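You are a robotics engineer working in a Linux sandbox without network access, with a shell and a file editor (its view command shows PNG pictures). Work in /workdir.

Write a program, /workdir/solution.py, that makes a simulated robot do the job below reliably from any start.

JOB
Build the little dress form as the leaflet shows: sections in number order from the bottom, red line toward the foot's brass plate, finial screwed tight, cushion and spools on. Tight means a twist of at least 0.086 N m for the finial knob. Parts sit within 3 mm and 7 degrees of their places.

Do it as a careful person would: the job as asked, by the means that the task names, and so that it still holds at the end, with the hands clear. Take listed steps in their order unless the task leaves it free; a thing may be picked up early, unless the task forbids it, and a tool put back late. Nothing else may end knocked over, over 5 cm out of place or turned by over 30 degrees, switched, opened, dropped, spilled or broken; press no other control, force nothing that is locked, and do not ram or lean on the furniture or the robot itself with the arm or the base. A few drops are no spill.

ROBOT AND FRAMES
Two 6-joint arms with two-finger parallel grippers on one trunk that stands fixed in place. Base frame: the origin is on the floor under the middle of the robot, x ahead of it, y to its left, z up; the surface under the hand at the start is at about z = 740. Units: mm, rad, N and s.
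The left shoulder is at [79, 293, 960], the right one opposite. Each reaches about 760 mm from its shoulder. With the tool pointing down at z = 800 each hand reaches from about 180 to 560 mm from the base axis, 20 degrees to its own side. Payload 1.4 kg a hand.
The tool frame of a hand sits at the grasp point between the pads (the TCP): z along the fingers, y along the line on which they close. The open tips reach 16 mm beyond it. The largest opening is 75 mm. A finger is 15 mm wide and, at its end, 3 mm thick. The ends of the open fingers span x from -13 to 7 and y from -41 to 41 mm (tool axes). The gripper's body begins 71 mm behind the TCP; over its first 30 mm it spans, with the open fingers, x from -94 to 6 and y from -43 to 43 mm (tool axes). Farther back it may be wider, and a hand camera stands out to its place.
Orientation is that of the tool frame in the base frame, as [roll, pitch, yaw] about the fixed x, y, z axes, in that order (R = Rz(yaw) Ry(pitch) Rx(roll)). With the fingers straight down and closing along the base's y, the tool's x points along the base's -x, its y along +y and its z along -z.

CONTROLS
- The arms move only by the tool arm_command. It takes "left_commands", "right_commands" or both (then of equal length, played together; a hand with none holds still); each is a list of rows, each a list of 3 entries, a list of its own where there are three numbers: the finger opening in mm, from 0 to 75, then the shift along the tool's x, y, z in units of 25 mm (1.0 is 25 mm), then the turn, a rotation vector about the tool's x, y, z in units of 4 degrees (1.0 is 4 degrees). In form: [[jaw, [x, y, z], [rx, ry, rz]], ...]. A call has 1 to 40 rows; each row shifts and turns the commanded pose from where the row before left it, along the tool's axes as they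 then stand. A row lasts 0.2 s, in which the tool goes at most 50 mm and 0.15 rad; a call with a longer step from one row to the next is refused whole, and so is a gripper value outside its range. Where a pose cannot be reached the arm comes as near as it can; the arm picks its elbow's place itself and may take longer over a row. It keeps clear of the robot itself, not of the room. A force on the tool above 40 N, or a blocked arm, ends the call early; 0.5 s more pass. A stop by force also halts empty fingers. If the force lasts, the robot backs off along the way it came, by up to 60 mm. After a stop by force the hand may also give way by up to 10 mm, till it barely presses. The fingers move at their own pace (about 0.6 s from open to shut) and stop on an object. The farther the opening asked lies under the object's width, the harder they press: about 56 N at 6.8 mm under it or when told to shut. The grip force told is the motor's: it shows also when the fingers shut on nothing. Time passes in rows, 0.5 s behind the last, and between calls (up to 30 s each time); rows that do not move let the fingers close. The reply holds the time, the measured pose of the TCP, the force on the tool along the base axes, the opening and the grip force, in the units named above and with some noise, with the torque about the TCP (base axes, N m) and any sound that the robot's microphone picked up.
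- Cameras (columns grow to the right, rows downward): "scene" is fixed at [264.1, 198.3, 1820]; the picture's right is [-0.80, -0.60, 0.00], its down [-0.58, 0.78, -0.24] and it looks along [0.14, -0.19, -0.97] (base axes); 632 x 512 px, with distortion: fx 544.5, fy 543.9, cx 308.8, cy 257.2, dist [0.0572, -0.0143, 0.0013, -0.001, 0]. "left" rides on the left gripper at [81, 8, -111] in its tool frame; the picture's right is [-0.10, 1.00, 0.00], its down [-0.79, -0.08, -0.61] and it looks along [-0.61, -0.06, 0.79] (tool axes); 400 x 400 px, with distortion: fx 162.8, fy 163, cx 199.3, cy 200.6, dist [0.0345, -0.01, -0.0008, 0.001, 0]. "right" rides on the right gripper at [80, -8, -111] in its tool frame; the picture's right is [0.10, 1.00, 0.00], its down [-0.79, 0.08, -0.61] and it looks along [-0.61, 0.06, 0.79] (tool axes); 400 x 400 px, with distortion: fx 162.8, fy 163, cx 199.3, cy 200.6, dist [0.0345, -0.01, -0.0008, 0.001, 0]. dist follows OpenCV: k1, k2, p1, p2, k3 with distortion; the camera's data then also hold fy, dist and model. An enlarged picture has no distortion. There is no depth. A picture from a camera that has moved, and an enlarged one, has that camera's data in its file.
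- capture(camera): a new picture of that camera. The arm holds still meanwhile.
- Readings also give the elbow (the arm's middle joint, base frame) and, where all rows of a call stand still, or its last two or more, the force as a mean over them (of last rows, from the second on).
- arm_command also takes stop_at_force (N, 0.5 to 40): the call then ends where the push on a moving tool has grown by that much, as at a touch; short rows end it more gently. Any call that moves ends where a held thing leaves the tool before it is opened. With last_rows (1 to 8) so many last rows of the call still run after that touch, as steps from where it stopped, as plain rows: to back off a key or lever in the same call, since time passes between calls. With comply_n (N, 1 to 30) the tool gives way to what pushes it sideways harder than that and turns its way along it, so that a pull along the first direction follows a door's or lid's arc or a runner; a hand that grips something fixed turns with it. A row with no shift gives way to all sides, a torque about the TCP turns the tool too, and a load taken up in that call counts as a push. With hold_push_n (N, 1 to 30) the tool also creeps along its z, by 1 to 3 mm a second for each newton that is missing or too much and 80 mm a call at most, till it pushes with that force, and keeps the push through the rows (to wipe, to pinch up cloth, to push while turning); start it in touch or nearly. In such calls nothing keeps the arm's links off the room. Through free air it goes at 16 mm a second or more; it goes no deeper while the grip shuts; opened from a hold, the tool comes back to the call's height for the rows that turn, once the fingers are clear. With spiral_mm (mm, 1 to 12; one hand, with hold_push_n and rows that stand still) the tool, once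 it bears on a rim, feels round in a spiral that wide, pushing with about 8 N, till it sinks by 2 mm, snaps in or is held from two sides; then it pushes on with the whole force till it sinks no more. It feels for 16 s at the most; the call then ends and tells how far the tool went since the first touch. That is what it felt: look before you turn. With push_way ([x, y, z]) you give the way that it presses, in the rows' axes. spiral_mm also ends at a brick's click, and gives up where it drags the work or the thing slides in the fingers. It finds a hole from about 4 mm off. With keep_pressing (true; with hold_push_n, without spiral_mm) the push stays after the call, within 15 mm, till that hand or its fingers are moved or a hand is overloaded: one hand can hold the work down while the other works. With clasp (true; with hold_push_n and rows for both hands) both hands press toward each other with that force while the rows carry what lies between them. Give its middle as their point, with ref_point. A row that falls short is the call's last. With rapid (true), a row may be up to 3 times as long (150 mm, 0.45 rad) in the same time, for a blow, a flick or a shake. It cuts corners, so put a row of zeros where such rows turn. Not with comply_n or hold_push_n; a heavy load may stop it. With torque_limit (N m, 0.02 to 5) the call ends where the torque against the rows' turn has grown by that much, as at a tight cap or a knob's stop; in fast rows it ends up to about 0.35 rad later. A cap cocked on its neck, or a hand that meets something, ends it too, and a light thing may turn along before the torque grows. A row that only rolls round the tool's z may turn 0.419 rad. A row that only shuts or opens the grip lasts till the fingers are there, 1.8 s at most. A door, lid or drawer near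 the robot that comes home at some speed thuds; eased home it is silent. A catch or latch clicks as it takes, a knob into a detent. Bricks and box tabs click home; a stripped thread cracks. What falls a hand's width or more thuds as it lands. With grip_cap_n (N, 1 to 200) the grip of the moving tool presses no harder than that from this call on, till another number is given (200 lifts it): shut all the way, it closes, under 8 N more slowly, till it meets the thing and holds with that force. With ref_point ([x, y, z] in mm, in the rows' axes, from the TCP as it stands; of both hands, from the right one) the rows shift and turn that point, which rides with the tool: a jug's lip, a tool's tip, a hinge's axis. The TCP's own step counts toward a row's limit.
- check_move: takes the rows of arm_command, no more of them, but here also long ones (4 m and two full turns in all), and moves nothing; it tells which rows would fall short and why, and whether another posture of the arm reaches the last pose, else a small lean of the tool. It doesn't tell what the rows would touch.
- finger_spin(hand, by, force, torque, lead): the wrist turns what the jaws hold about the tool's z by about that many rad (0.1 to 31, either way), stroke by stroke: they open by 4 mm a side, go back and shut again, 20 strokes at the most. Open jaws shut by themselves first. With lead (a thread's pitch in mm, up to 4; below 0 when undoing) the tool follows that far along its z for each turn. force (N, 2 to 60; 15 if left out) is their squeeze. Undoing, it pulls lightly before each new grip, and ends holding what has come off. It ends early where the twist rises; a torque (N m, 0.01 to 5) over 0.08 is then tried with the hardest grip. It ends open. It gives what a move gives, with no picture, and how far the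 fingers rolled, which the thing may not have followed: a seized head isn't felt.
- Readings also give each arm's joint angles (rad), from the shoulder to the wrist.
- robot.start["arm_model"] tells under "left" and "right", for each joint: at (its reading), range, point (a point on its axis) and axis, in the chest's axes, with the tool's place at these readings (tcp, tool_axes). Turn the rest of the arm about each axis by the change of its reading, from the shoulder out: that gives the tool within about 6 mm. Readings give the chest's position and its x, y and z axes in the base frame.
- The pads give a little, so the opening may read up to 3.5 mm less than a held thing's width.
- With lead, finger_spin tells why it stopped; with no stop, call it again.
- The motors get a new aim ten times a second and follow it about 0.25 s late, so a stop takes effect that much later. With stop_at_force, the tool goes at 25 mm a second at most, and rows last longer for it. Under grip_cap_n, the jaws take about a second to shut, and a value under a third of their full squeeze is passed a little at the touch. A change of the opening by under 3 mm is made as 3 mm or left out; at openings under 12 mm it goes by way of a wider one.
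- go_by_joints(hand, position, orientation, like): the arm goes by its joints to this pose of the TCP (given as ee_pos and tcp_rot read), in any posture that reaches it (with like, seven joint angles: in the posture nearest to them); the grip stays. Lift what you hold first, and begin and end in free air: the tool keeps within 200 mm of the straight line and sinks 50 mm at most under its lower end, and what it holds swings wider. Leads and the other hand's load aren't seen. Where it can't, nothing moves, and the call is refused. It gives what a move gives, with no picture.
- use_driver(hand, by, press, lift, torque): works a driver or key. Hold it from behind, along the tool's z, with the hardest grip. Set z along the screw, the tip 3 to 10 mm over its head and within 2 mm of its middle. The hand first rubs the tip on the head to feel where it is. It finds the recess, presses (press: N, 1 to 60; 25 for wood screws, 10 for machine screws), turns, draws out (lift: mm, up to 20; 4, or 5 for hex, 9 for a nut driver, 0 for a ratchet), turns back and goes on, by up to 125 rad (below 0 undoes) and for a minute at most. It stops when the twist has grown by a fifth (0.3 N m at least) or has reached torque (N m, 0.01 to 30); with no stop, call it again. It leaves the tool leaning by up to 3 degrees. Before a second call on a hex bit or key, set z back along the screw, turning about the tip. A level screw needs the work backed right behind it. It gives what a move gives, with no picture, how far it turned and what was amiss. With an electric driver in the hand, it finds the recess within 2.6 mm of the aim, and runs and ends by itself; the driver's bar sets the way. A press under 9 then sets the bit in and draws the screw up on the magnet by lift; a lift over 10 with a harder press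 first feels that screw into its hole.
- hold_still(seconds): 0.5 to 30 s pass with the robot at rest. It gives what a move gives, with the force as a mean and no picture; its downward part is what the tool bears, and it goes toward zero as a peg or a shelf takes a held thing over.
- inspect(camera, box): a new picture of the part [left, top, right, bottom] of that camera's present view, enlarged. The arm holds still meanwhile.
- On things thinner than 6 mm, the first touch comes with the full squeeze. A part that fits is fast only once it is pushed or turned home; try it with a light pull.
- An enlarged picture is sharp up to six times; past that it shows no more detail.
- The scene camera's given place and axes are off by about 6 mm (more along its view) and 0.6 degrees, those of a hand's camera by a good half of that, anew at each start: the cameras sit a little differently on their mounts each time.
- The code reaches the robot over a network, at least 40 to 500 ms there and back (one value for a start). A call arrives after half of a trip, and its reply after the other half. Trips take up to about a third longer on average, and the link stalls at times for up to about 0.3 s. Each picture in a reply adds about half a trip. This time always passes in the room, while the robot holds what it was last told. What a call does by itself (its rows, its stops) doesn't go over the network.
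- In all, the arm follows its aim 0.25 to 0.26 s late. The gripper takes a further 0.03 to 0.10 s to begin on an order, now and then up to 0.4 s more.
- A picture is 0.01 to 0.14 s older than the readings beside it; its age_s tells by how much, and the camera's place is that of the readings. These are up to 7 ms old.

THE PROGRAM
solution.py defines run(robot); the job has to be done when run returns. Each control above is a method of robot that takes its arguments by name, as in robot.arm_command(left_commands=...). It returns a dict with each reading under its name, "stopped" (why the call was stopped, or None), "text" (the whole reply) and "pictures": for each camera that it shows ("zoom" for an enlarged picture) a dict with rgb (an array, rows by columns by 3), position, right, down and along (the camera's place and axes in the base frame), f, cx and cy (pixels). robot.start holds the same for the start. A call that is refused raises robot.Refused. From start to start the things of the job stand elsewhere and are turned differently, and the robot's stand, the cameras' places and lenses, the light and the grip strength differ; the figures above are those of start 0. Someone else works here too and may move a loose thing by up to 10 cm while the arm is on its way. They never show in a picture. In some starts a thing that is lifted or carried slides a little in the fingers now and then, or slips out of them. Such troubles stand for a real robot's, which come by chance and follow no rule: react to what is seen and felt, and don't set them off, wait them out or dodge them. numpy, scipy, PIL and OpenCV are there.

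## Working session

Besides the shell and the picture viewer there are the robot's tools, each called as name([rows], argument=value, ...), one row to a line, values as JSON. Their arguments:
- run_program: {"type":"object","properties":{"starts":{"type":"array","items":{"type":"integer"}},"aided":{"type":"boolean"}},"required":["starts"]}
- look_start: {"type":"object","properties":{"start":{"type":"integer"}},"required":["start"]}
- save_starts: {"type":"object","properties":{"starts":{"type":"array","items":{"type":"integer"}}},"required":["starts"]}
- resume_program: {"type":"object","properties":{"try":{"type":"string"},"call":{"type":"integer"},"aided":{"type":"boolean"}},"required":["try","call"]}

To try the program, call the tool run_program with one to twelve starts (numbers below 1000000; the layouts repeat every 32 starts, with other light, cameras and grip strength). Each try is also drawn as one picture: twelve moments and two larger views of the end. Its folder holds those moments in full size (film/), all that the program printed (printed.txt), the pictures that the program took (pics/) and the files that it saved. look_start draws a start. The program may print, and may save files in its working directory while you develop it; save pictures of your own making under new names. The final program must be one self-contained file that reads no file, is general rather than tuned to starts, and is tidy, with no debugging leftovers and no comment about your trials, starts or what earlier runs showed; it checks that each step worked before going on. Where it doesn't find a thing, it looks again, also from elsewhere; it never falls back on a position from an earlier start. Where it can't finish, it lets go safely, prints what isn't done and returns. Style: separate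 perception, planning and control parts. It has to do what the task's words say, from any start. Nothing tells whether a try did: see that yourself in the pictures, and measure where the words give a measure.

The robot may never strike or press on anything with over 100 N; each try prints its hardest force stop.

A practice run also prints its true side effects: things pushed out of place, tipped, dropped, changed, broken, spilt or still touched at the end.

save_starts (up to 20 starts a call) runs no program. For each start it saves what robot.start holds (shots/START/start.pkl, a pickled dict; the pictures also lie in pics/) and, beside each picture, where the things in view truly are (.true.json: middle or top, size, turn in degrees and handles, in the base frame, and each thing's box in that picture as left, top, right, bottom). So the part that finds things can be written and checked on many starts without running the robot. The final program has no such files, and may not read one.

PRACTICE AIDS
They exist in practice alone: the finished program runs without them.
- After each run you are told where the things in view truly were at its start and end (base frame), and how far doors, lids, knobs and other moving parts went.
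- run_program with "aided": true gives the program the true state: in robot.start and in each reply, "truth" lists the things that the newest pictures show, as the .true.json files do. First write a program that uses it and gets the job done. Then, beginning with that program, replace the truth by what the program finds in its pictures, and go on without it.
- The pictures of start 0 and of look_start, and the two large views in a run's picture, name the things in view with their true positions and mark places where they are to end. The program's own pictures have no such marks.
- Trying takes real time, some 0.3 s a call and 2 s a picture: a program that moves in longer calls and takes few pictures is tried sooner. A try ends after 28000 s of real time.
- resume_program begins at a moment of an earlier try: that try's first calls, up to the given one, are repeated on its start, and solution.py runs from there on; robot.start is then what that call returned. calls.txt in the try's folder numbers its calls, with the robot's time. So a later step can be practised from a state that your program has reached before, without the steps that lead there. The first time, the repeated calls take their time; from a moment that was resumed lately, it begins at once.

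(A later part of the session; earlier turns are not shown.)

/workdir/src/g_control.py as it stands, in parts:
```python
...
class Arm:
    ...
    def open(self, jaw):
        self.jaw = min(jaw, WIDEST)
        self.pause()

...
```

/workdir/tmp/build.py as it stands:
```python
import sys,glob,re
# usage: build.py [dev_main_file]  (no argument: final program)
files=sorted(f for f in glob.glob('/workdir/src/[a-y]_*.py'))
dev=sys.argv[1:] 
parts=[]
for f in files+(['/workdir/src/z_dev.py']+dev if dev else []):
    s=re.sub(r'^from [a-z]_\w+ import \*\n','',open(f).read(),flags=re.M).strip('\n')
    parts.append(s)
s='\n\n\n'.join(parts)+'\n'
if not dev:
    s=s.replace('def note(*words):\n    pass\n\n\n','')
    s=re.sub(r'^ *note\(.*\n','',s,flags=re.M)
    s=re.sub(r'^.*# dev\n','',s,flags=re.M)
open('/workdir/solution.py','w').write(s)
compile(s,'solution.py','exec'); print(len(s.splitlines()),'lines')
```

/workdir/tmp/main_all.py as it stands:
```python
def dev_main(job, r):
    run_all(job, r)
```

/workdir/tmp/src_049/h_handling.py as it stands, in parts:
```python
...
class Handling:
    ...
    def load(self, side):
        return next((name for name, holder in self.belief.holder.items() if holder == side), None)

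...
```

View /workdir/tmp/o28.png

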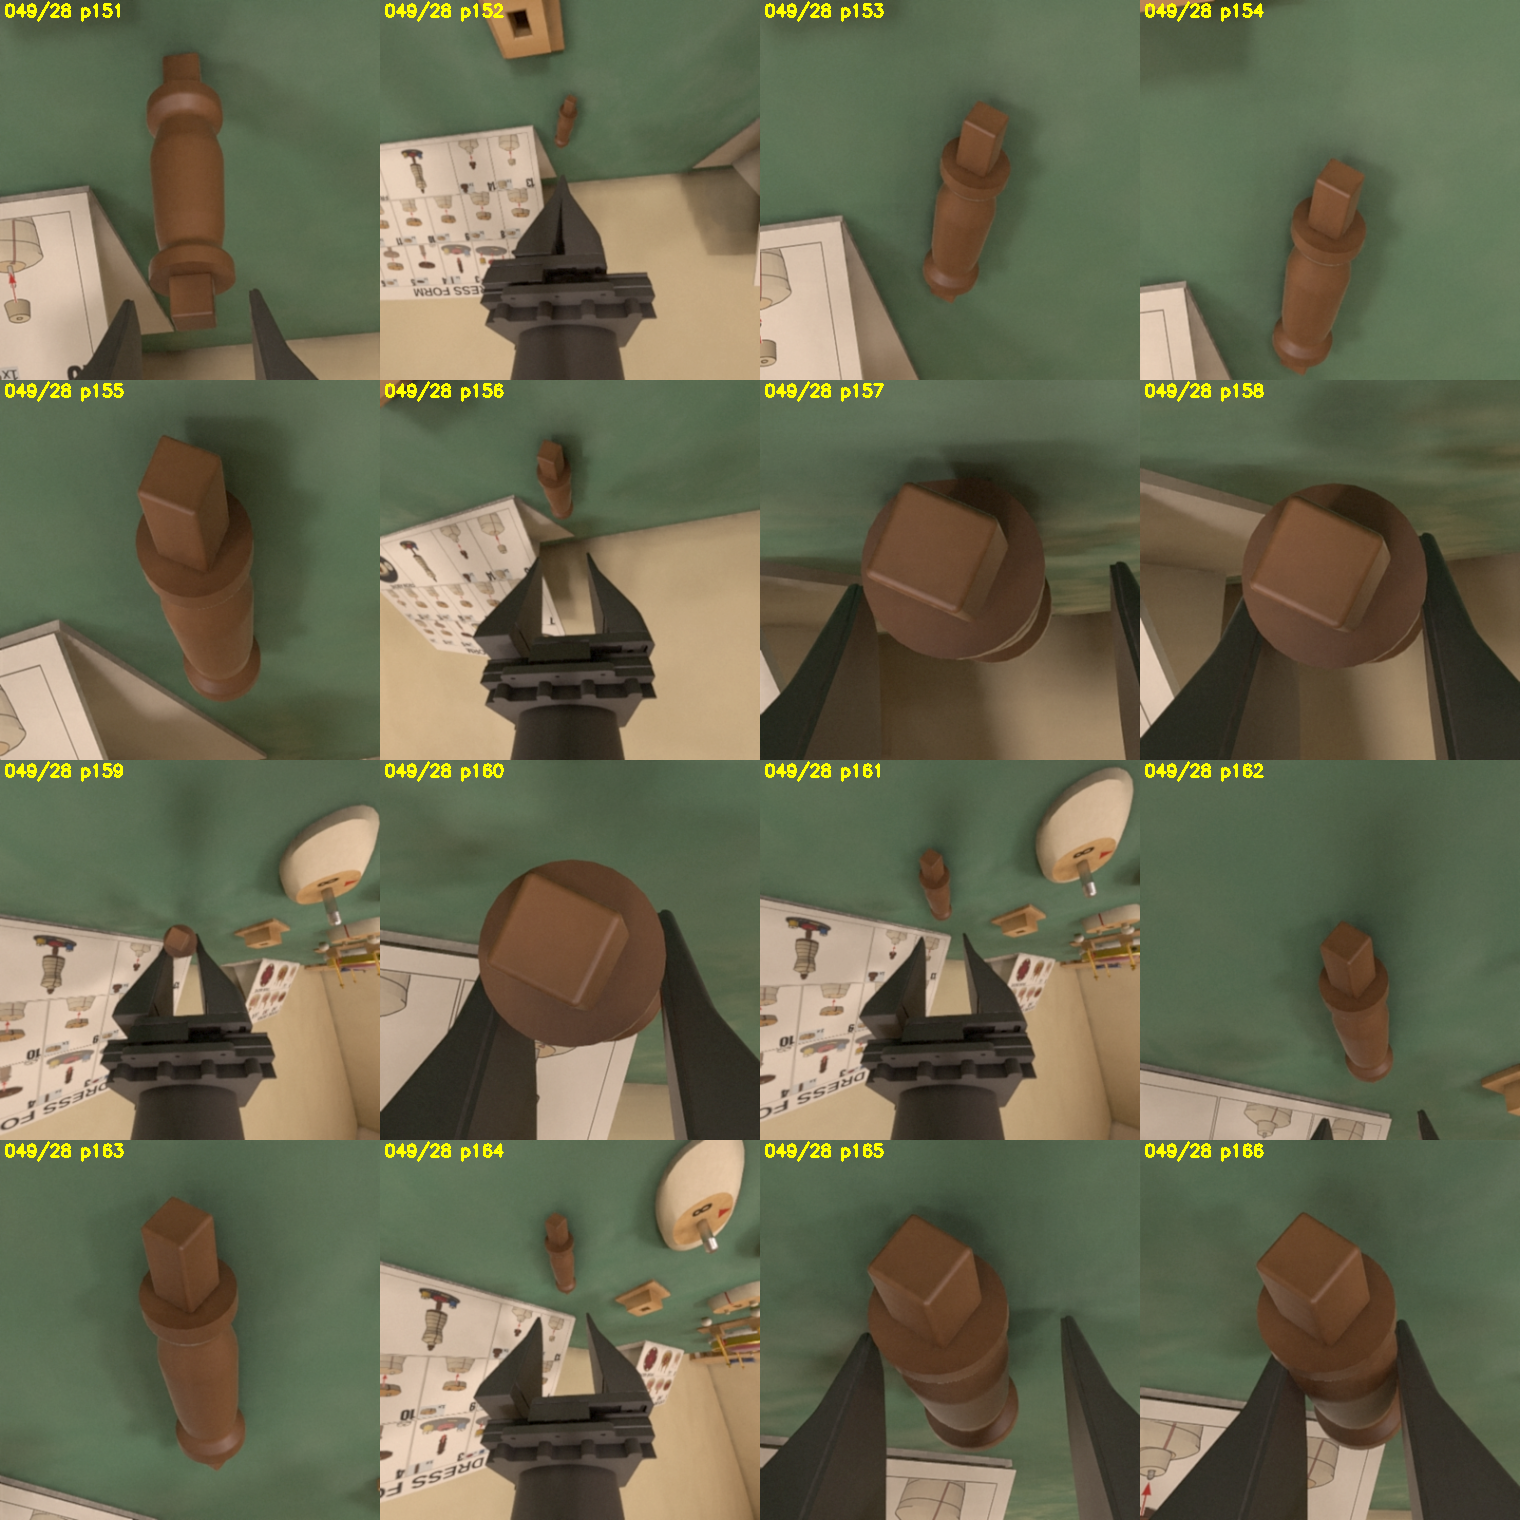

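```bash
cd /workdir && python3 tmp/last.py 049/28:147:4 049/30:219:8; cp tmp/o.png tmp/o28.png; grep -n "pole" src/b_shapes.py src/f_planning.py src/e_eyes.py src/c_vision.py src/d_belief.py | cut -c1-190
```

```text
src/b_shapes.py:216:def pole_shape():
src/b_shapes.py:228:    "yellow spool": spool_shape("yellow"), "pole": pole_shape(), "hem board": board_shape(),
src/b_shapes.py:236:    shape, either_way_up = SHAPES[name], name in ("blue spool", "yellow spool", "cushion", "pole")
src/f_planning.py:9:          "yellow spool": (shift(PIN, 0, 12), 34.4), "pole": (shift(0, 0, 14), 18.0),
src/f_planning.py:36:        "pole": [Hold(82.2, 1, square_on), Hold(58, 0)],
src/f_planning.py:61:            shorts = [0.0] if firm or width < 25 or name == "pole" else [0.0, 0.12 * width, 0.22 * width]
src/f_planning.py:77:    shares = (0, -0.2, 0.2) + {"pole": (-0.33, 0.33), "shoulder": (-0.5, 0.5)}.get(name, ())
src/f_planning.py:275:        return np.hypot(x / 112, y / 85).min() < (1.6 if name == "pole" else 1)
src/f_planning.py:289:        turns = 24 if name in ROUND else 4 if name == "pole" else 1
src/f_planning.py:327:                awkward = 0 if name in ROUND or name == "pole" else min(abs(turn) ** 3 / 3, 4)
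src/e_eyes.py:187:            plain = name in ROUND or name == "pole"
src/e_eyes.py:196:            turns = [0, 0.52, 1.05] if name == "pole" else [0] if plain else [0, math.pi]
src/e_eyes.py:288:        if name in ROUND or name == "pole" or name in self.belief.holder or lean(self.belief.where(name)) > 0.1:
src/d_belief.py:114:        """Allows for a part having moved. The pole's turn, which hardly shows, is kept by fingers and socket."""
src/d_belief.py:115:        if name == "pole" and (name in self.holder or self.on_foot(name)):
```

View /workdir/tmp/o28.png

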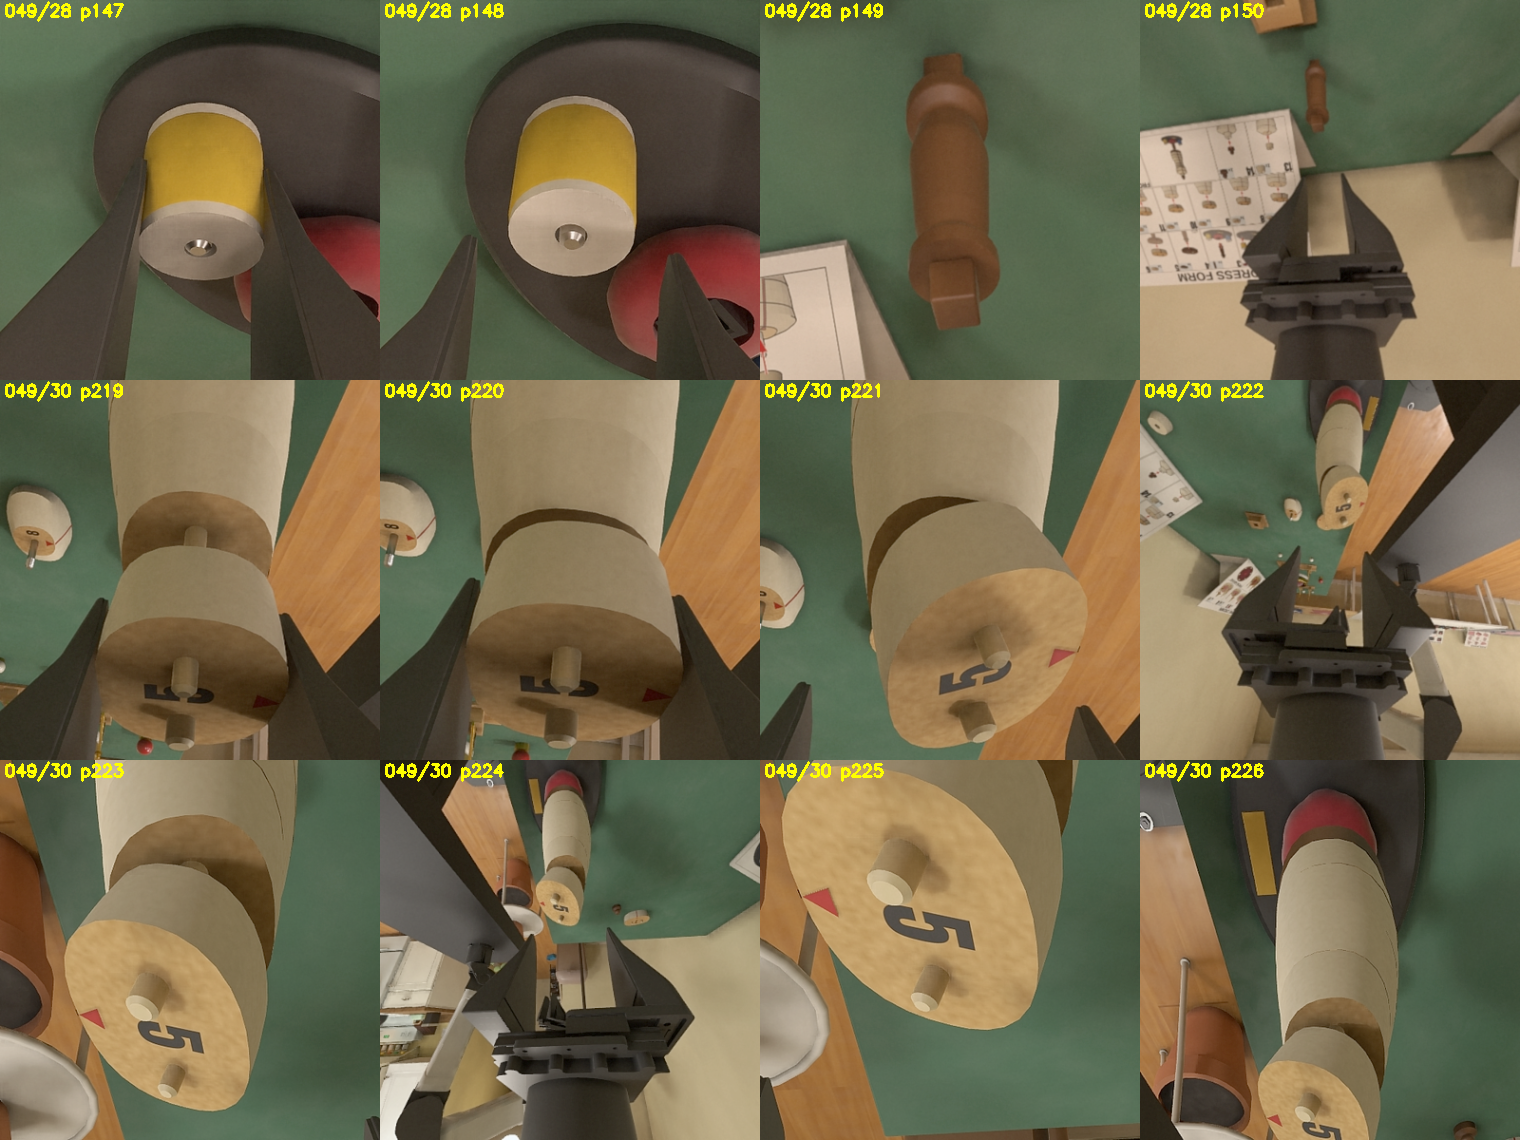

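```bash
cd /workdir && python3 - <<'EOF'
import cv2,numpy as np,json
ims=[]
for s,P in ((28,(642,329,786)),(30,(681,192,786)),(418,(693,352,786)),(29,(482,371,786))):
    d='runs/049_start%d/pics/'%s
    im=cv2.imread(d+'000_scene.png'); c=json.load(open(d+'000_scene.json'))
    v=np.array(P)-np.array(c['position']); z=v@np.array(c['along'])
    u=c['cx']+c['f']*(v@np.array(c['right']))/z; w=c['cy']+c['f']*(v@np.array(c['down']))/z
    ims.append(cv2.resize(cv2.getRectSubPix(im,(130,130),(u,w)),(390,390),interpolation=cv2.INTER_CUBIC))
cv2.imwrite('tmp/o.png',np.hstack(ims))
EOF
sed -n 1,100p src/f_planning.py; sed -n 214,266p src/b_shapes.py
```

```text
from e_eyes import *

# ======================================================================================================
# Planning
# ======================================================================================================

# Each part in the leaflet's order: its place on the foot, and how far above that it starts to engage.
PLACES = {"foot": (shift(0, 0, 0), 0.0), "blue spool": (shift(-PIN, 0, 12), 34.4), "cushion": (shift(0, 0, 12), 20.0),
          "yellow spool": (shift(PIN, 0, 12), 34.4), "pole": (shift(0, 0, 14), 18.0),
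          "hem board": (shift(0, 0, 94), 12.7),
          **{name: (shift(0, 0, 112 + SECTION * i), PEG) for i, name in enumerate(SECTIONS + ["shoulder"])},
          "neck": (shift(0, 0, 280), 25.8), "finial": (shift(0, 0, 298), 7.8)}
ORDER = list(PLACES)
TILTS = (0.1, 0.25, 0.38, 0.48, 0.58, 0.68, 0.76, 0.82, 0.87, 0.92, 0.97, 1.02, 1.05, 1.08, 1.13, 1.18, 1.23, 1.3)
AZIMUTHS = np.arange(24) * math.tau / 24
HOVER = 45.0
# Fingers that close along a steeper slope than this have the part lying on the lower one.
MOST_ROLL = 0.55
# The middle of a wrist camera's housing, and how far that stands out sideways and downward.
CAMERA_BODY, CAMERA_RADIUS, CAMERA_DEPTH = (0, 0, -6), 21.0, 17.0

Hold = collections.namedtuple("Hold", "height cost azimuths x roll", defaults=(AZIMUTHS, 0.0, 0.0))
Grasp = collections.namedtuple("Grasp", "hand width opening cost")
Move = collections.namedtuple("Move", "name way side grasp target cost")
Strokes = collections.namedtuple("Strokes", "side grasp first last")


def holds_of(name, firm):
    """Where a part can be pinched. The first hold is the firm one; those with a roll reach the farthest."""
    lengthwise, square_on, base = [0, math.pi], np.arange(4) * math.pi / 2, SHAPES[name].height - PEG
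    pegs = [Hold(base + height, cost - r / 2, x=x, roll=roll)
            for x, r in PEGS for height, cost, roll in ((1.2, 5, 0), (2.2, 8, 0.3))]
    spool = [Hold(12, 0), Hold(18, 0.5), Hold(24, 1.5), Hold(27, 4)]
    holds = {
        "foot": [Hold(14.5, 0, square_on)],
        "pole": [Hold(82.2, 1, square_on), Hold(58, 0)],
        "blue spool": spool, "yellow spool": spool,
        "cushion": [Hold(3, 0), Hold(7, 1.5)],
        "neck": [Hold(3, 0), Hold(7, 0.5), Hold(11, 1.5)],
        "finial": [Hold(2.8, 0), Hold(14, 0.5), Hold(18, 5, roll=0.55)],
        "hem board": [Hold(4, 0, lengthwise), *pegs],
        "shoulder": [Hold(24, 0), Hold(30, 1), Hold(37, 2)],
    }.get(name, [Hold(3, 0, lengthwise), *pegs])
    return holds[:1] if firm else holds


@functools.lru_cache(None)
def grasps_of(name, side, firm):
    """Hand poses in the frame of an upright part. Firm ones are good for building with, and for lifting the foot."""
    grasps, skin = [], SHAPES[name].skin
    for height, cost, azimuths, x, roll in holds_of(name, firm):
        within = skin[(skin[:, 2] > height - 0.5) & (skin[:, 2] < height + 16)]
        if x or name == "foot":
            within = within[norm(within[:, :2] - [x, 0], axis=1) < 15]
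        if name == "foot":
            within = np.pad(square(10), ((0, 0), (0, 1)))
        tilts = TILTS[:4] if firm and name == "foot" else TILTS[-8:] if roll else TILTS
        for azimuth in azimuths:
            across = (within - [x, 0, 0]) @ rz(azimuth)[:, 1]
            width, middle = np.ptp(across), (across.min() + across.max()) / 2
            shorts = [0.0] if firm or width < 25 or name == "pole" else [0.0, 0.12 * width, 0.22 * width]
            for tilt, short, turn in itertools.product(tilts, shorts, {roll, -roll}):
                if width < WIDEST - 7 and (not short or tilt > 0.7):
                    past = -0.5 if x and roll else 6 * math.sin(tilt) - 8 * math.cos(tilt) - short
                    edge = [x, 0, height] + rz(azimuth) @ [past, middle, 0]
                    hand = tool(edge, azimuth, tilt) @ pose(rz(turn)) @ shift(-FINGER_FRONT, 0, -TIP)
                    grasps.append(Grasp(hand, width, min(width + (8 if roll else 20), WIDEST),
                                        cost + 20 * short / width + 2 * abs(tilt - 0.4)))
    return [grasp for grasp in grasps if headroom(side, grasp.hand, grasp.opening, low=True) > 3]


def grasps_when_fallen(name, side, T):
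    """Hand poses with level fingers, in the frame of a part that lies at a pose. Narrow places are the best."""
    centre, grasps = carry(T, SHAPES[name].centre), []
    points = carry(T, SHAPES[name].skin) - centre
    axis = T[:3, 2] if abs(T[2, 2]) < 0.85 else T[:3, 0]
    shares = (0, -0.2, 0.2) + {"pole": (-0.33, 0.33), "shoulder": (-0.5, 0.5)}.get(name, ())
    for azimuth in math.atan2(axis[1], axis[0]) + AZIMUTHS[::2 if name in ROUND and T[2, 2] < -0.85 else 6]:
        turned = points @ rz(azimuth)
        for x in np.ptp(turned[:, 0]) * np.array(shares):
            within = turned[abs(turned[:, 0] - x) < 8]
            width, (_, y, z) = np.ptp(within[:, 1]), (within.min(0) + within.max(0)) / 2
            for tilt, height in itertools.product((-0.7, -0.6, -0.45, -0.3, -0.15, 0.1, 0.4, 0.6, 0.75, 0.88), (0, 4)):
                hand = tool(centre + rz(azimuth) @ [x, y, z + height], azimuth, tilt) @ shift(-1, 0, -9)
                if width < WIDEST - 7 and headroom(side, shift(0, 0, -TABLE) @ hand, width + 20, low=True) > 3:
                    cost = abs(x) / 15 + height / 4 + width / 12
                    grasps.append(Grasp(inv(T) @ hand, width, min(width + 20, WIDEST), cost))
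    return grasps


def hooks_of_cushion():
    """Poses of a shut hand, rolled on its side, with a fingertip just over the far half of the cushion."""
    ways = itertools.product(AZIMUTHS, (0, 6, -6, 11, -11), (0.9, 1.0, 1.1, 1.2), (1.57, -1.57))
    return [Grasp(tool(rz(azimuth) @ [21, aside, 23.2], azimuth, tilt) @ pose(rz(roll), -UP * TIP),
                  0.0, 0.0, 5 + 3 * tilt + abs(aside) / 8) for azimuth, aside, tilt, roll in ways]


def headroom(side, T, gap, low):
    """How far a hand, at one or many poses, stays above the plane z = 0. With low, the fingertips may touch it."""
    corners = [(x, y * (gap / 2 + w), z, 1) for x, w, z in ((7, 3, TIP), (-4.5, 3, TIP), (-94, 23, -53), (12, 23, -58))


def pole_shape():
    turned = [(17.8, 12.45, "dark wood", 1), (22.6, 12.45, "wood", 0), (26.5, 9.0, "dark wood", 0),
              (38, 11.75, "dark wood", 0), (71.4, 9.9, "dark wood", 0), (75.4, 12.5, "dark wood", 0),
              (80, 12.5, "wood", 1)]
    shape = Shape().loft([(0, square(5.7), "dark wood", 1), (17.8, square(5.7), "wood", 0)])
    shape.loft([(z, disc(r), material, sharp) for z, r, material, sharp in turned])
    return shape.loft([(80, square(5.7), "dark wood", 1), (92.7, square(5.7), "wood", 1)])


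SECTIONS = [f"section {number}" for number in range(1, 8)]
SHAPES = {name: shape.finish() for name, shape in {
    "foot": foot_shape(), "blue spool": spool_shape("blue"), "cushion": cushion_shape(),
    "yellow spool": spool_shape("yellow"), "pole": pole_shape(), "hem board": board_shape(),
    **{name: section_shape(number + 1) for number, name in enumerate(SECTIONS)},
    "shoulder": shoulder_shape(), "neck": neck_shape(), "finial": finial_shape()}.items()}
ROUND = {"blue spool", "yellow spool", "cushion", "neck", "finial"}


def falls_of(name):
    """The attitudes, other than upright, in which a part can come to lie."""
    shape, either_way_up = SHAPES[name], name in ("blue spool", "yellow spool", "cushion", "pole")
    poses = [shape.resting(rx(angle)) for angle in np.radians(np.arange(0, 360, 3))]
    heights = np.array([carry(T, shape.centre)[2] for T in poses])
    stable = heights == ndimage.minimum_filter1d(heights, 9, mode="wrap")
    last = 0 if name == "foot" else 40 if either_way_up else 60 if name in ROUND else 100
    return [poses[k][:3, :3] for k in np.flatnonzero(stable) if 20 <= k <= last]


FALLS = {name: falls_of(name) for name in SHAPES}

# A finger's cross sections: the tool's z, its back edge (x), and its inner and outer face (y) when shut.
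FINGER = [(-62, -90, 3.8, 23), (-53, -90, 3.5, 23), (-44, -65.6, 2.7, 21.4), (-33, -48.2, 2.0, 16.6),
          (-20, -36.7, 1.3, 11.2), (-7, -25.2, 0.5, 6.7), (4, -15.4, 0, 5.0), (16, -4.5, 0, 2.7)]
FINGER_FRONT, TIP, WIDEST = 7.0, 16.0, 75.0


def add_finger(shape, sign, gap):
    def outline(back, inner, outer):
        return rectangle(back, FINGER_FRONT, *sorted((sign * (gap / 2 + inner), sign * (gap / 2 + outer))))

    return shape.loft([(z, outline(*rest), "gripper", 0) for z, *rest in FINGER])


@functools.lru_cache(None)
def finger_shapes(gap):
    return [add_finger(Shape(), sign, gap).finish() for sign in (1, -1)]


OPEN_FINGERS = add_finger(add_finger(Shape(), 1, WIDEST), -1, WIDEST).finish()
PALM = [Shape().loft([(z, outline, "gripper", 0) for z in span]).finish() for span, outline in (
    ((-101, -58), rectangle(-94, 12, -62, 62)), ((-160, -101), disc(36, 12) + [-44, 0]))]
```

View /workdir/tmp/o.png

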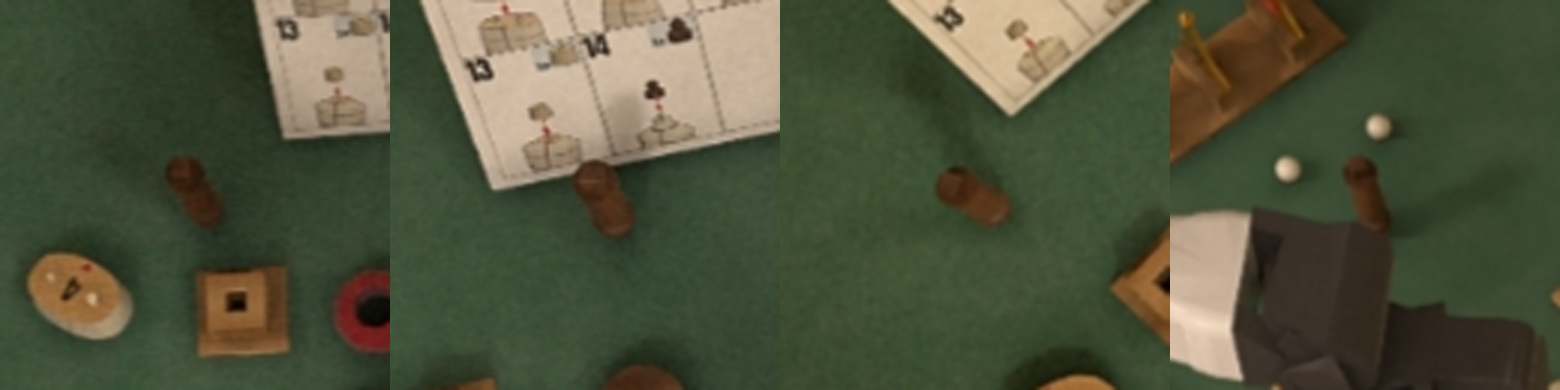

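```bash
cd /workdir && python3 tmp/build.py tmp/main_all.py
```

```text
2712 lines
```

run_program(starts=[28,30])

```text
start 28: the program ran to its end; ended at 1749 s after 1014 calls; force stops 0; side effects: none; picture: runs/050_start28/film.png
truly, at the start (base frame, mm): iron foot middle [498.0, 40.0, 763.0], turned -90.0 degrees; pin cushion ring middle [565.0, 218.0, 750.0], turned -9.0 degrees; turned pole middle [642.0, 329.0, 786.0], turned 178.0 degrees; hem board middle [363.0, 51.0, 753.0], turned -164.0 degrees; hem section middle [333.0, -263.0, 754.0], turned 166.0 degrees; hip section middle [353.0, 188.0, 754.0], turned 166.0 degrees; seat section middle [383.0, -108.0, 754.0], turned 75.0 degrees; belly section middle [590.0, 418.0, 754.0], turned 59.0 degrees; waist section middle [628.0, -303.0, 754.0], turned 176.0 degrees; rib section middle [354.0, 422.0, 755.0], turned 72.0 degrees; bust section middle [466.0, -247.0, 754.0], turned 60.0 degrees; shoulder section middle [482.0, 207.0, 763.0], turned -102.0 degrees; neck piece middle [635.0, -4.0, 749.0], turned 6.0 degrees; short thread spool middle [620.0, -115.0, 756.0], turned 114.0 degrees; short thread spool middle [488.0, -381.0, 756.0], turned -114.0 degrees; finial knob middle [765.0, -332.0, 754.0], turned -113.0 degrees
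truly, at the end (base frame, mm): iron foot middle [344.0, -2.0, 763.0], turned -91.0 degrees; pin cushion ring middle [344.0, -1.0, 762.0], turned -121.0 degrees; turned pole middle [345.0, -1.0, 800.0], turned 89.0 degrees; hem board middle [346.0, -1.0, 847.0], turned -90.0 degrees; hem section middle [347.0, -1.0, 866.0], turned -90.0 degrees; hip section middle [347.0, -1.0, 887.0], turned -91.0 degrees; seat section middle [347.0, -1.0, 908.0], turned -91.0 degrees; belly section middle [346.0, -1.0, 929.0], turned -91.0 degrees; waist section middle [344.0, -1.0, 950.0], turned -91.0 degrees; rib section middle [340.0, -1.0, 971.0], turned -91.0 degrees; bust section middle [340.0, -2.0, 992.0], turned -91.0 degrees; shoulder section middle [343.0, -2.0, 1022.0], turned -91.0 degrees; neck piece middle [344.0, -2.0, 1028.0], turned -37.0 degrees; short thread spool middle [345.0, 60.0, 768.0], turned 132.0 degrees; short thread spool middle [343.0, -64.0, 768.0], turned -57.0 degrees; finial knob middle [344.0, -2.0, 1051.0], turned -77.0 degrees
The dress form is built and its finial is tight.

start 30: the program ran to its end; ended at 1870 s after 1011 calls; force stops 0; side effects: none; picture: runs/050_start30/film.png
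truly, at the start (base frame, mm): iron foot middle [512.0, 19.0, 763.0], turned -177.0 degrees; pin cushion ring middle [608.0, 398.0, 750.0], turned -1.0 degrees; turned pole middle [681.0, 192.0, 786.0], turned 78.0 degrees; hem board middle [548.0, 206.0, 753.0], turned -32.0 degrees; hem section middle [392.0, -277.0, 754.0], turned -148.0 degrees; hip section middle [352.0, 115.0, 754.0], turned 116.0 degrees; seat section middle [510.0, -137.0, 754.0], turned 154.0 degrees; belly section middle [463.0, 395.0, 754.0], turned 178.0 degrees; waist section middle [342.0, -46.0, 755.0], turned -101.0 degrees; rib section middle [338.0, 264.0, 754.0], turned -173.0 degrees; bust section middle [664.0, -178.0, 754.0], turned -94.0 degrees; shoulder section middle [445.0, 237.0, 763.0], turned -89.0 degrees; neck piece middle [673.0, 65.0, 749.0], turned -27.0 degrees; short thread spool middle [325.0, -122.0, 756.0], turned -6.0 degrees; short thread spool middle [491.0, -409.0, 756.0], turned 96.0 degrees; finial knob middle [488.0, -290.0, 754.0], turned 134.0 degrees
truly, at the end (base frame, mm): iron foot middle [338.0, 46.0, 763.0], turned -91.0 degrees; pin cushion ring middle [338.0, 47.0, 762.0], turned -107.0 degrees; turned pole middle [339.0, 46.0, 800.0], turned 0.0 degrees; hem board middle [340.0, 46.0, 847.0], turned -90.0 degrees; hem section middle [341.0, 46.0, 866.0], turned -90.0 degrees; hip section middle [341.0, 46.0, 887.0], turned -91.0 degrees; seat section middle [341.0, 46.0, 908.0], turned -91.0 degrees; belly section middle [339.0, 47.0, 929.0], turned -91.0 degrees; waist section middle [338.0, 47.0, 950.0], turned -91.0 degrees; rib section middle [335.0, 47.0, 971.0], turned -91.0 degrees; bust section middle [335.0, 46.0, 992.0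], turned -91.0 degrees; shoulder section middle [338.0, 46.0, 1022.0], turned -91.0 degrees; neck piece middle [340.0, 46.0, 1028.0], turned -84.0 degrees; short thread spool middle [339.0, 108.0, 768.0], turned 23.0 degrees; short thread spool middle [338.0, -16.0, 768.0], turned 157.0 degrees; finial knob middle [339.0, 46.0, 1051.0], turned -146.0 degrees
Setback: stopped in row 5 (right hand): the held thing left the tool; the commanded pose is now the measured one
The dress form is built and its finial is tight.
```

```bash
cd /workdir; sed -n 556,597p runs/049_start30/calls.txt | awk '{printf "%s:%s%s ", $1,$2,substr($4,1,1)}'; echo; sed -n 392,411p runs/049_start28/calls.txt | awk '{printf "%s:%s%s ", $1,$2,substr($4,1,1)}'; echo; grep -n "===== add pole" -A22 runs/050_start28/log.txt | cut -c1-170; sed -n 20,235p src/e_eyes.py
```

```text
556:1022.4g 557:1026.6a 558:1027.5g 559:1027.7i 560:1028.0c 561:1033.0a 562:1037.1a 563:1038.6a 564:1038.9i 565:1041.7a 566:1043.4a 567:1043.6i 568:1049.1a 569:1050.0g 570:1050.2i 571:1050.5i 572:1055.3a 573:1055.5i 574:1059.7a 575:1059.9i 576:1065.6a 577:1070.2a 578:1071.3a 579:1071.5i 580:1074.0a 581:1078.0a 582:1078.3i 583:1082.5a 584:1082.7i 585:1088.3a 586:1093.0a 587:1097.7a 588:1098.8a 589:1099.0i 590:1100.2a 591:1101.7a 592:1103.2a 593:1103.4i 594:1105.0a 595:1107.1a 596:1107.3c 597:1113.1a 
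392:644.6a 393:645.4g 394:646.6a 395:646.6i 396:646.7c 397:651.7a 398:656.3a 399:657.7a 400:657.7i 401:658.7a 402:659.8a 403:663.7a 404:664.8a 405:666.1a 406:667.3a 407:668.3a 408:670.0a 409:670.1c 410:670.2i 411:670.5i 
482:[c364 p141 t584] ===== add pole 
483-[c364 p141 t584] plan pole fit left 2.55 0.58 0.01 
484-[c370 p142 t595] measure pole q=0.73 n=190 px=0.27 True 2.76  chi=2
485-[c372 p143 t600] settle [ 0.3  2.2 -0.9] 
486-[c373 p143 t604] settle [ 0.  -0.1  2.3] 
487-[c375 p144 t605] measure pole q=0.74 n=222 px=0.29 True 1.67  chi=4
488-[c375 p144 t605] at [-0.5 -0.2 -4.7] 
489-[c376 p144 t606] again glide [-0.3  3.6  2. ] 
490-[c377 p144 t608] again glide [-0.2  1.   2.1] 
491-[c378 p144 t612] again ease [-1.4 -3.  -1.8] 
492-[c379 p144 t612] again glide [-0.8  0.4  0.2] 
493-[c380 p144 t614] gripped pole gap 10.70 width 11.40 force [ 2.4 -0.4  0.5] moved [-1.   0.6 -0.9] 
494-[c382 p145 t615] measure pole q=0.69 n=191 px=0.29 True 2.76  chi=3
495-[c382 p145 t615] lifted pole gap 10.70 force [-2.  -0.1 -1.5] moved [-0.8 -1.5 -0.1 -1.   0.1  0. ] 
496-[c385 p146 t622] measure pole q=0.78 n=210 px=0.29 True 2.01  chi=1
497-[c386 p147 t622] measure pole q=0.73 n=161 px=0.40 True 0.83  chi=1
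498-[c386 p147 t622] measure foot q=0.85 n=147 px=0.47 True 3.58  chi=2
499-[c388 p148 t626] measure pole q=0.73 n=172 px=0.38 True 0.81  chi=2
500-[c388 p148 t626] measure foot q=0.83 n=136 px=0.42 True 1.36  chi=2
501-[c388 p148 t626] align [-0.9 -0.5 24.   0.2 -0.1  0.1] 
502-[c389 p148 t632] down 15.50 [-0.9 -0.1 10.2] force [-1.2 -0.6 -1.1] 
503-[c390 p148 t638] down -0.50 [-0.5 -0.5 -0.3] force [ 0.6 -0.1  3.2] 
504-[c392 p149 t639] measure pole q=0.79 n=195 px=0.34 True 0.80  chi=1
    """The map's rows and columns under points."""
    cells = np.round((points[..., :2] - [MAP_X[0], MAP_Y[0]]) / CELL).astype(int)
    return tuple(np.moveaxis(np.clip(cells, 0, [len(MAP_X) - 1, len(MAP_Y) - 1]), -1, 0))


def around(spot, reach):
    return spot + np.pad(disc(reach, 4), ((0, 0), (0, 1)))


def relief(belief):
    """A map of how high the table and the known parts on it are, without the upper form."""
    heights = np.full(MAP_POINTS.shape[:2], TABLE)
    for name in set(belief.poses) - set(belief.holder):
        points = carry(belief.where(name), SHAPES[name].skin)
        points = points[points[:, 2] < TABLE + 60]
        np.maximum.at(heights, cells_of(points), points[:, 2])
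    return ndimage.grey_closing(heights, 5)


def hovering(shape, poses, ground):
    """How far a shape, at one or many poses, is above a relief."""
    points = shape.patches @ np.swapaxes(poses[..., :3, :3], -1, -2) + poses[..., None, :3, 3]
    return (points[..., 2] - ground[cells_of(points)]).min(-1)


class Eye:
    """Takes the pictures of one wrist camera and turns them into beliefs."""

    def __init__(self, robot, belief, arm):
        self.robot, self.belief, self.arm, self.side = robot, belief, arm, arm.side
        self.wide = View.of(robot.start["pictures"][self.side])
        self.felts, self.tried, self.records = [], [], []

    def develop(self, picture):
        self.arm.read_camera(pose(np.array([picture["right"], picture["down"], picture["along"]]).T,
                                  picture["position"]))
        return View.of(picture)

    def glance(self):
        self.arm.steady()
        self.wide = self.develop(self.robot.capture(camera=self.side)["pictures"][self.side])
        return self.wide

    def pixels(self, points):
        """Where points of the room show in the whole picture."""
        return self.wide.project(carry(inv(self.belief.camera(self.side)), points))

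    def zoom(self, points, border):
        """An enlarged picture of the points with a border (mm) round them."""
        self.arm.steady()
        pixels = np.clip(self.pixels(points), 0, 400)
        distance = norm(np.mean(points, 0) - self.belief.camera(self.side)[:3, 3])
        middle = (pixels.min(0) + pixels.max(0)) / 2
        half = np.clip(np.ptp(pixels, axis=0).max() / 2 + border * self.wide.focal[0] / distance, 34, 199)
        u, v = np.clip(middle, half, 400 - half)
        box = [int(u - half), int(v - half), int(u + half), int(v + half)]
        return self.develop(self.robot.inspect(camera=self.side, box=box)["pictures"]["zoom"])

    def hand_solids(self, gap=None):
        T = inv(self.belief.mount(self.side))
        return [(shape, T) for shape in PALM + finger_shapes(round(self.arm.gap if gap is None else gap))]

    def part_solids(self, *left_out):
        T = inv(self.belief.camera(self.side))
        return [(SHAPES[name], T @ self.belief.where(name)) for name in self.belief.poses if name not in left_out]

    @property
    def felt(self):
        return np.median(self.felts, 0)

    def learn_felt(self, view):
        """The felt's colour is the commonest one in the middle of the table."""
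        points = MAP_POINTS[(abs(MAP_POINTS[..., 0] - 430) < 180) & (abs(MAP_POINTS[..., 1]) < 480)][::7]
        pixels = self.pixels(points)
        u, v = pixels[view.holds(pixels) & (pixels[:, 1] < 175)].astype(int).T
        if len(u) > 300:
            self.felts.append(np.median(colour_features(view.image[v, u]), 0))

    def check_fingers(self):
        """Seeks the open fingers in the picture, which tell how the camera sits; tells whether both showed plainly."""
        tips = OPEN_FINGERS.vertices[OPEN_FINGERS.vertices[:, 2] > -25]
        view = self.zoom(carry(self.belief.hand(self.side), tips), 3)
        seen, slopes = self.belief.expect(self.side, None)
        doubt, palm = self.belief.doubt(slopes), [(shape, seen) for shape in PALM]
        slack = float(np.clip(3 * math.sqrt(doubt[0, 0]), 2, 7))
        sighting = max((Sighting(view, OPEN_FINGERS, seen, doubt, palm, False, slack, shift(0, 0, depth) @ seen)
                        for depth in (0, -6, 6)), key=lambda sighting: sighting.quality)
        note("fingers", self.side, sighting)
        return sighting.quality > 0.88 and self.belief.absorb(self.side, None, sighting)

    def before_felt(self, name):
        """Whether the camera has the felt close behind a part."""
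        middle = carry(self.belief.where(name), SHAPES[name].middle)
        ray = middle - self.belief.camera(self.side)[:3, 3]
        return (middle[2] - TABLE) * norm(ray) < -130 * ray[2] and not self.belief.on_foot(name)

    def measure(self, view, name, least=0.5, moved=np.zeros(6)):
        """Refines the pose of a part, which may have moved by a spread; tells whether it showed within that."""
        before = self.belief.covariance.copy()
        self.belief.loosen(name, moved)
        shape, (seen, slopes) = SHAPES[name], self.belief.expect(self.side, name)
        on_felt = self.before_felt(name)
        least *= 0.7 if name == "foot" or lean(self.belief.where(name)) > 1 else 1.0
        doubt, starts = self.belief.doubt(slopes), [seen]
        turn = (name not in ROUND) * math.sqrt(doubt[5, 5])
        spread = math.sqrt(np.trace(doubt[:3, :3]) + (np.trace(doubt[3:5, 3:5]) + turn ** 2) * shape.radius ** 2)
        if spread > (4 if on_felt else 8):
            colouring = Colouring(view, self.felt, self.hand_solids(), table_only=False)
            starts.append(colouring.climb(shape, seen, 2 * doubt)[0])
        if turn > 0.05 and not on_felt:
            starts += [seen @ pose(rz(sign * 1.5 * turn)) for sign in (1, -1)]
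        others, slack = self.hand_solids() + self.part_solids(name), min(1.5 + 1.5 * spread, 6)
        sighting = max((Sighting(view, shape, seen, doubt, others, on_felt, slack, start) for start in starts),
                       key=lambda sighting: sighting.quality)
        ok = sighting.quality > least and sighting.support > 10 and self.belief.absorb(self.side, name, sighting)
        note("measure", name, sighting, ok, spread)
        if not ok:
            self.belief.covariance = before
        return ok

    def in_sight(self, name):
        """The share of a part that the whole picture shows past the hand."""
        points = carry(self.belief.expect(self.side, name)[0], SHAPES[name].patches[::4])
        shown = self.wide.holds(self.wide.project(points), 3) & (points[:, 2] > 30)
        rays = points / np.maximum(points[:, 2:], 1)
        return np.mean(shown & (cast(rays, self.hand_solids())[0] > points[:, 2]))

    def table_masks(self, view, camera, height, hand, parts, fringe=0):
        """Which map cells, lifted to a height, show in a picture, which show felt, and which a known part.

        Things count as wider by a fringe of pixels.
        """
        points = carry(inv(camera), MAP_POINTS + UP * height)
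        pixels = view.project(points)
        bare = felt_share(colour_features(cv2.GaussianBlur(view.image, (0, 0), 0.7)) - self.felt)
        layers = [view.silhouette(hand, 4 + fringe), ndimage.minimum_filter(bare, 2 * fringe + 1),
                  view.silhouette(parts, 2 + fringe)]
        layers = sample(np.dstack(layers).astype(np.float32), pixels)
        steep = camera[2, 3] - TABLE > 0.45 * norm(points, axis=2)
        shown = view.holds(pixels, 2) & (points[..., 2] > 30) & (layers[..., 0] < 0.5) & steep
        return shown, shown & (layers[..., 1] > 0.5), shown & (layers[..., 2] > 0.5)

    def strangers(self, view):
        """Places and half widths of things on the felt that no known part explains.

        Large and near ones come first: they are hard to mistake, and they calibrate the arm for the others.
        """
        camera = self.belief.camera(self.side)
        shown, bare, known = self.table_masks(view, camera, 10, self.hand_solids(), self.part_solids())
        strange = shown & ~bare & ~known & hull_of(bare)
        depth = cv2.GaussianBlur(cv2.distanceTransform(strange.astype(np.uint8), cv2.DIST_L2, 5) * CELL, (0, 0), 1.5)

        def share(mask, reach):
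            return cv2.blur(mask.astype(np.float32), (int(2 * reach / CELL),) * 2)

        peaks = (depth == ndimage.maximum_filter(depth, 15)) & (depth > 6.5) & (depth < 80)
        peaks &= (share(shown, 30) > 0.97) & (share(bare | known, 110) > 0.35 * share(shown, 110))
        peaks &= (abs(MAP_POINTS[..., 0] - 510) < 320) & (abs(MAP_POINTS[..., 1]) < 660)
        found = zip(MAP_POINTS[peaks] + UP * 10, depth[peaks])
        return sorted(found, key=lambda item: (item[1] < 18, norm(item[0] - camera[:3, 3])))

    def candidates(self, colouring, spot):
        """For each kind of part, the best rated place in which it stands over a spot, with its turns there."""
        camera, rated = self.belief.camera(self.side), []
        for name, shape in SHAPES.items():
            ray = spot - camera[:3, 3]
            base = spot + ray / ray[2] * (TABLE + shape.centre[2] - spot[2])
            plain = name in ROUND or name == "pole"
            yaws = [0.0] if plain else np.arange(6) * math.pi / 6
            steps = np.linspace(-0.28, 0.28, 9) * shape.size
            poses = np.array([standing(base[0], base[1], yaw) for yaw in yaws]).repeat(81, 0)
            poses[:, :2, 3] += np.tile(list(itertools.product(steps, steps)), (len(yaws), 1))
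            poses = inv(camera) @ poses
            start = poses[colouring.rate(shape, poses).argmax()]
            doubt = np.diag([0.04 * shape.size] * 2 + [0, 0, 0, 0.2 * (not plain)]) ** 2
            seen, rating = colouring.climb(shape, start, doubt, 60, 3)
            turns = [0, 0.52, 1.05] if name == "pole" else [0] if plain else [0, math.pi]
            rated.append((rating, name, [camera @ seen @ pose(rz(turn)) for turn in turns]))
        return sorted(rated, key=lambda item: -item[0])

    def tumbles(self, colouring, name, spot, reach):
        """For each way in which a dropped part may lie or lean, its best rated pose on whatever is round a spot."""
        shape, random, camera = SHAPES[name], np.random.default_rng(0), self.belief.camera(self.side)
        ground, count, rated = relief(self.belief), int(300 + 100 * (reach / shape.size) ** 2), []
        for rest, yaw in itertools.product([np.eye(3)] + FALLS[name], np.arange(6) * math.tau / 6):
            leans = random.normal(size=(count, 3)) * random.choice([0.02, 0.3], (count, 1)) * [1, 1, 0]
            yaws = np.outer(yaw + random.uniform(-0.55, 0.55, count), UP)
            poses = np.tile(np.eye(4), (count, 1, 1))
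            poses[:, :3, :3] = (Rotation.from_rotvec(leans) * Rotation.from_rotvec(yaws)).as_matrix() @ rest
            poses[:, :3, 3] = spot + random.normal(size=(count, 3)) * reach / 2 - poses[:, :3, :3] @ shape.centre
            poses[:, 2, 3] -= hovering(shape, poses, ground)
            poses = inv(camera) @ poses
            start = poses[colouring.rate(shape, poses).argmax()]
            lever = adjoint(shift(*shape.centre)) * ([0.05 * shape.size] * 3 + [0.2] * 3)
            seen, rating = colouring.climb(shape, start, lever @ lever.T, 120, 5)
            rated.append((rating, name, [camera @ seen]))
        return sorted(rated, key=lambda item: -item[0])

    def fits(self, view, rated, spread):
        """For the well rated poses of parts: how well the edges fit, the name and the sighting; the best first."""
        others, fits = self.hand_solids() + self.part_solids(), [(0.0, None, None)]
        for rating, name, poses in rated:
            if rating <= max(0.55 * rated[0][0], 0):
                break
            for T in poses:
                trial = copy.deepcopy(self.belief)
                trial.put(name, T, spread)
                seen, slopes = trial.expect(self.side, name)
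                on_felt = carry(T, SHAPES[name].middle)[2] < TABLE + 60
                sighting = Sighting(view, SHAPES[name], seen, trial.doubt(slopes), others, on_felt, 5.0)
                fits.append((sighting.score, name, sighting))
        note("identify", [(*fit, 0) for fit in sorted(fits[1:], key=lambda fit: -fit[0])])
        return sorted(fits, key=lambda fit: -fit[0])

    def identify(self, spot, half_width, wanted):
        """Looks closely at a spot, and takes a wanted part that is there into the belief; tells whether it did."""
```

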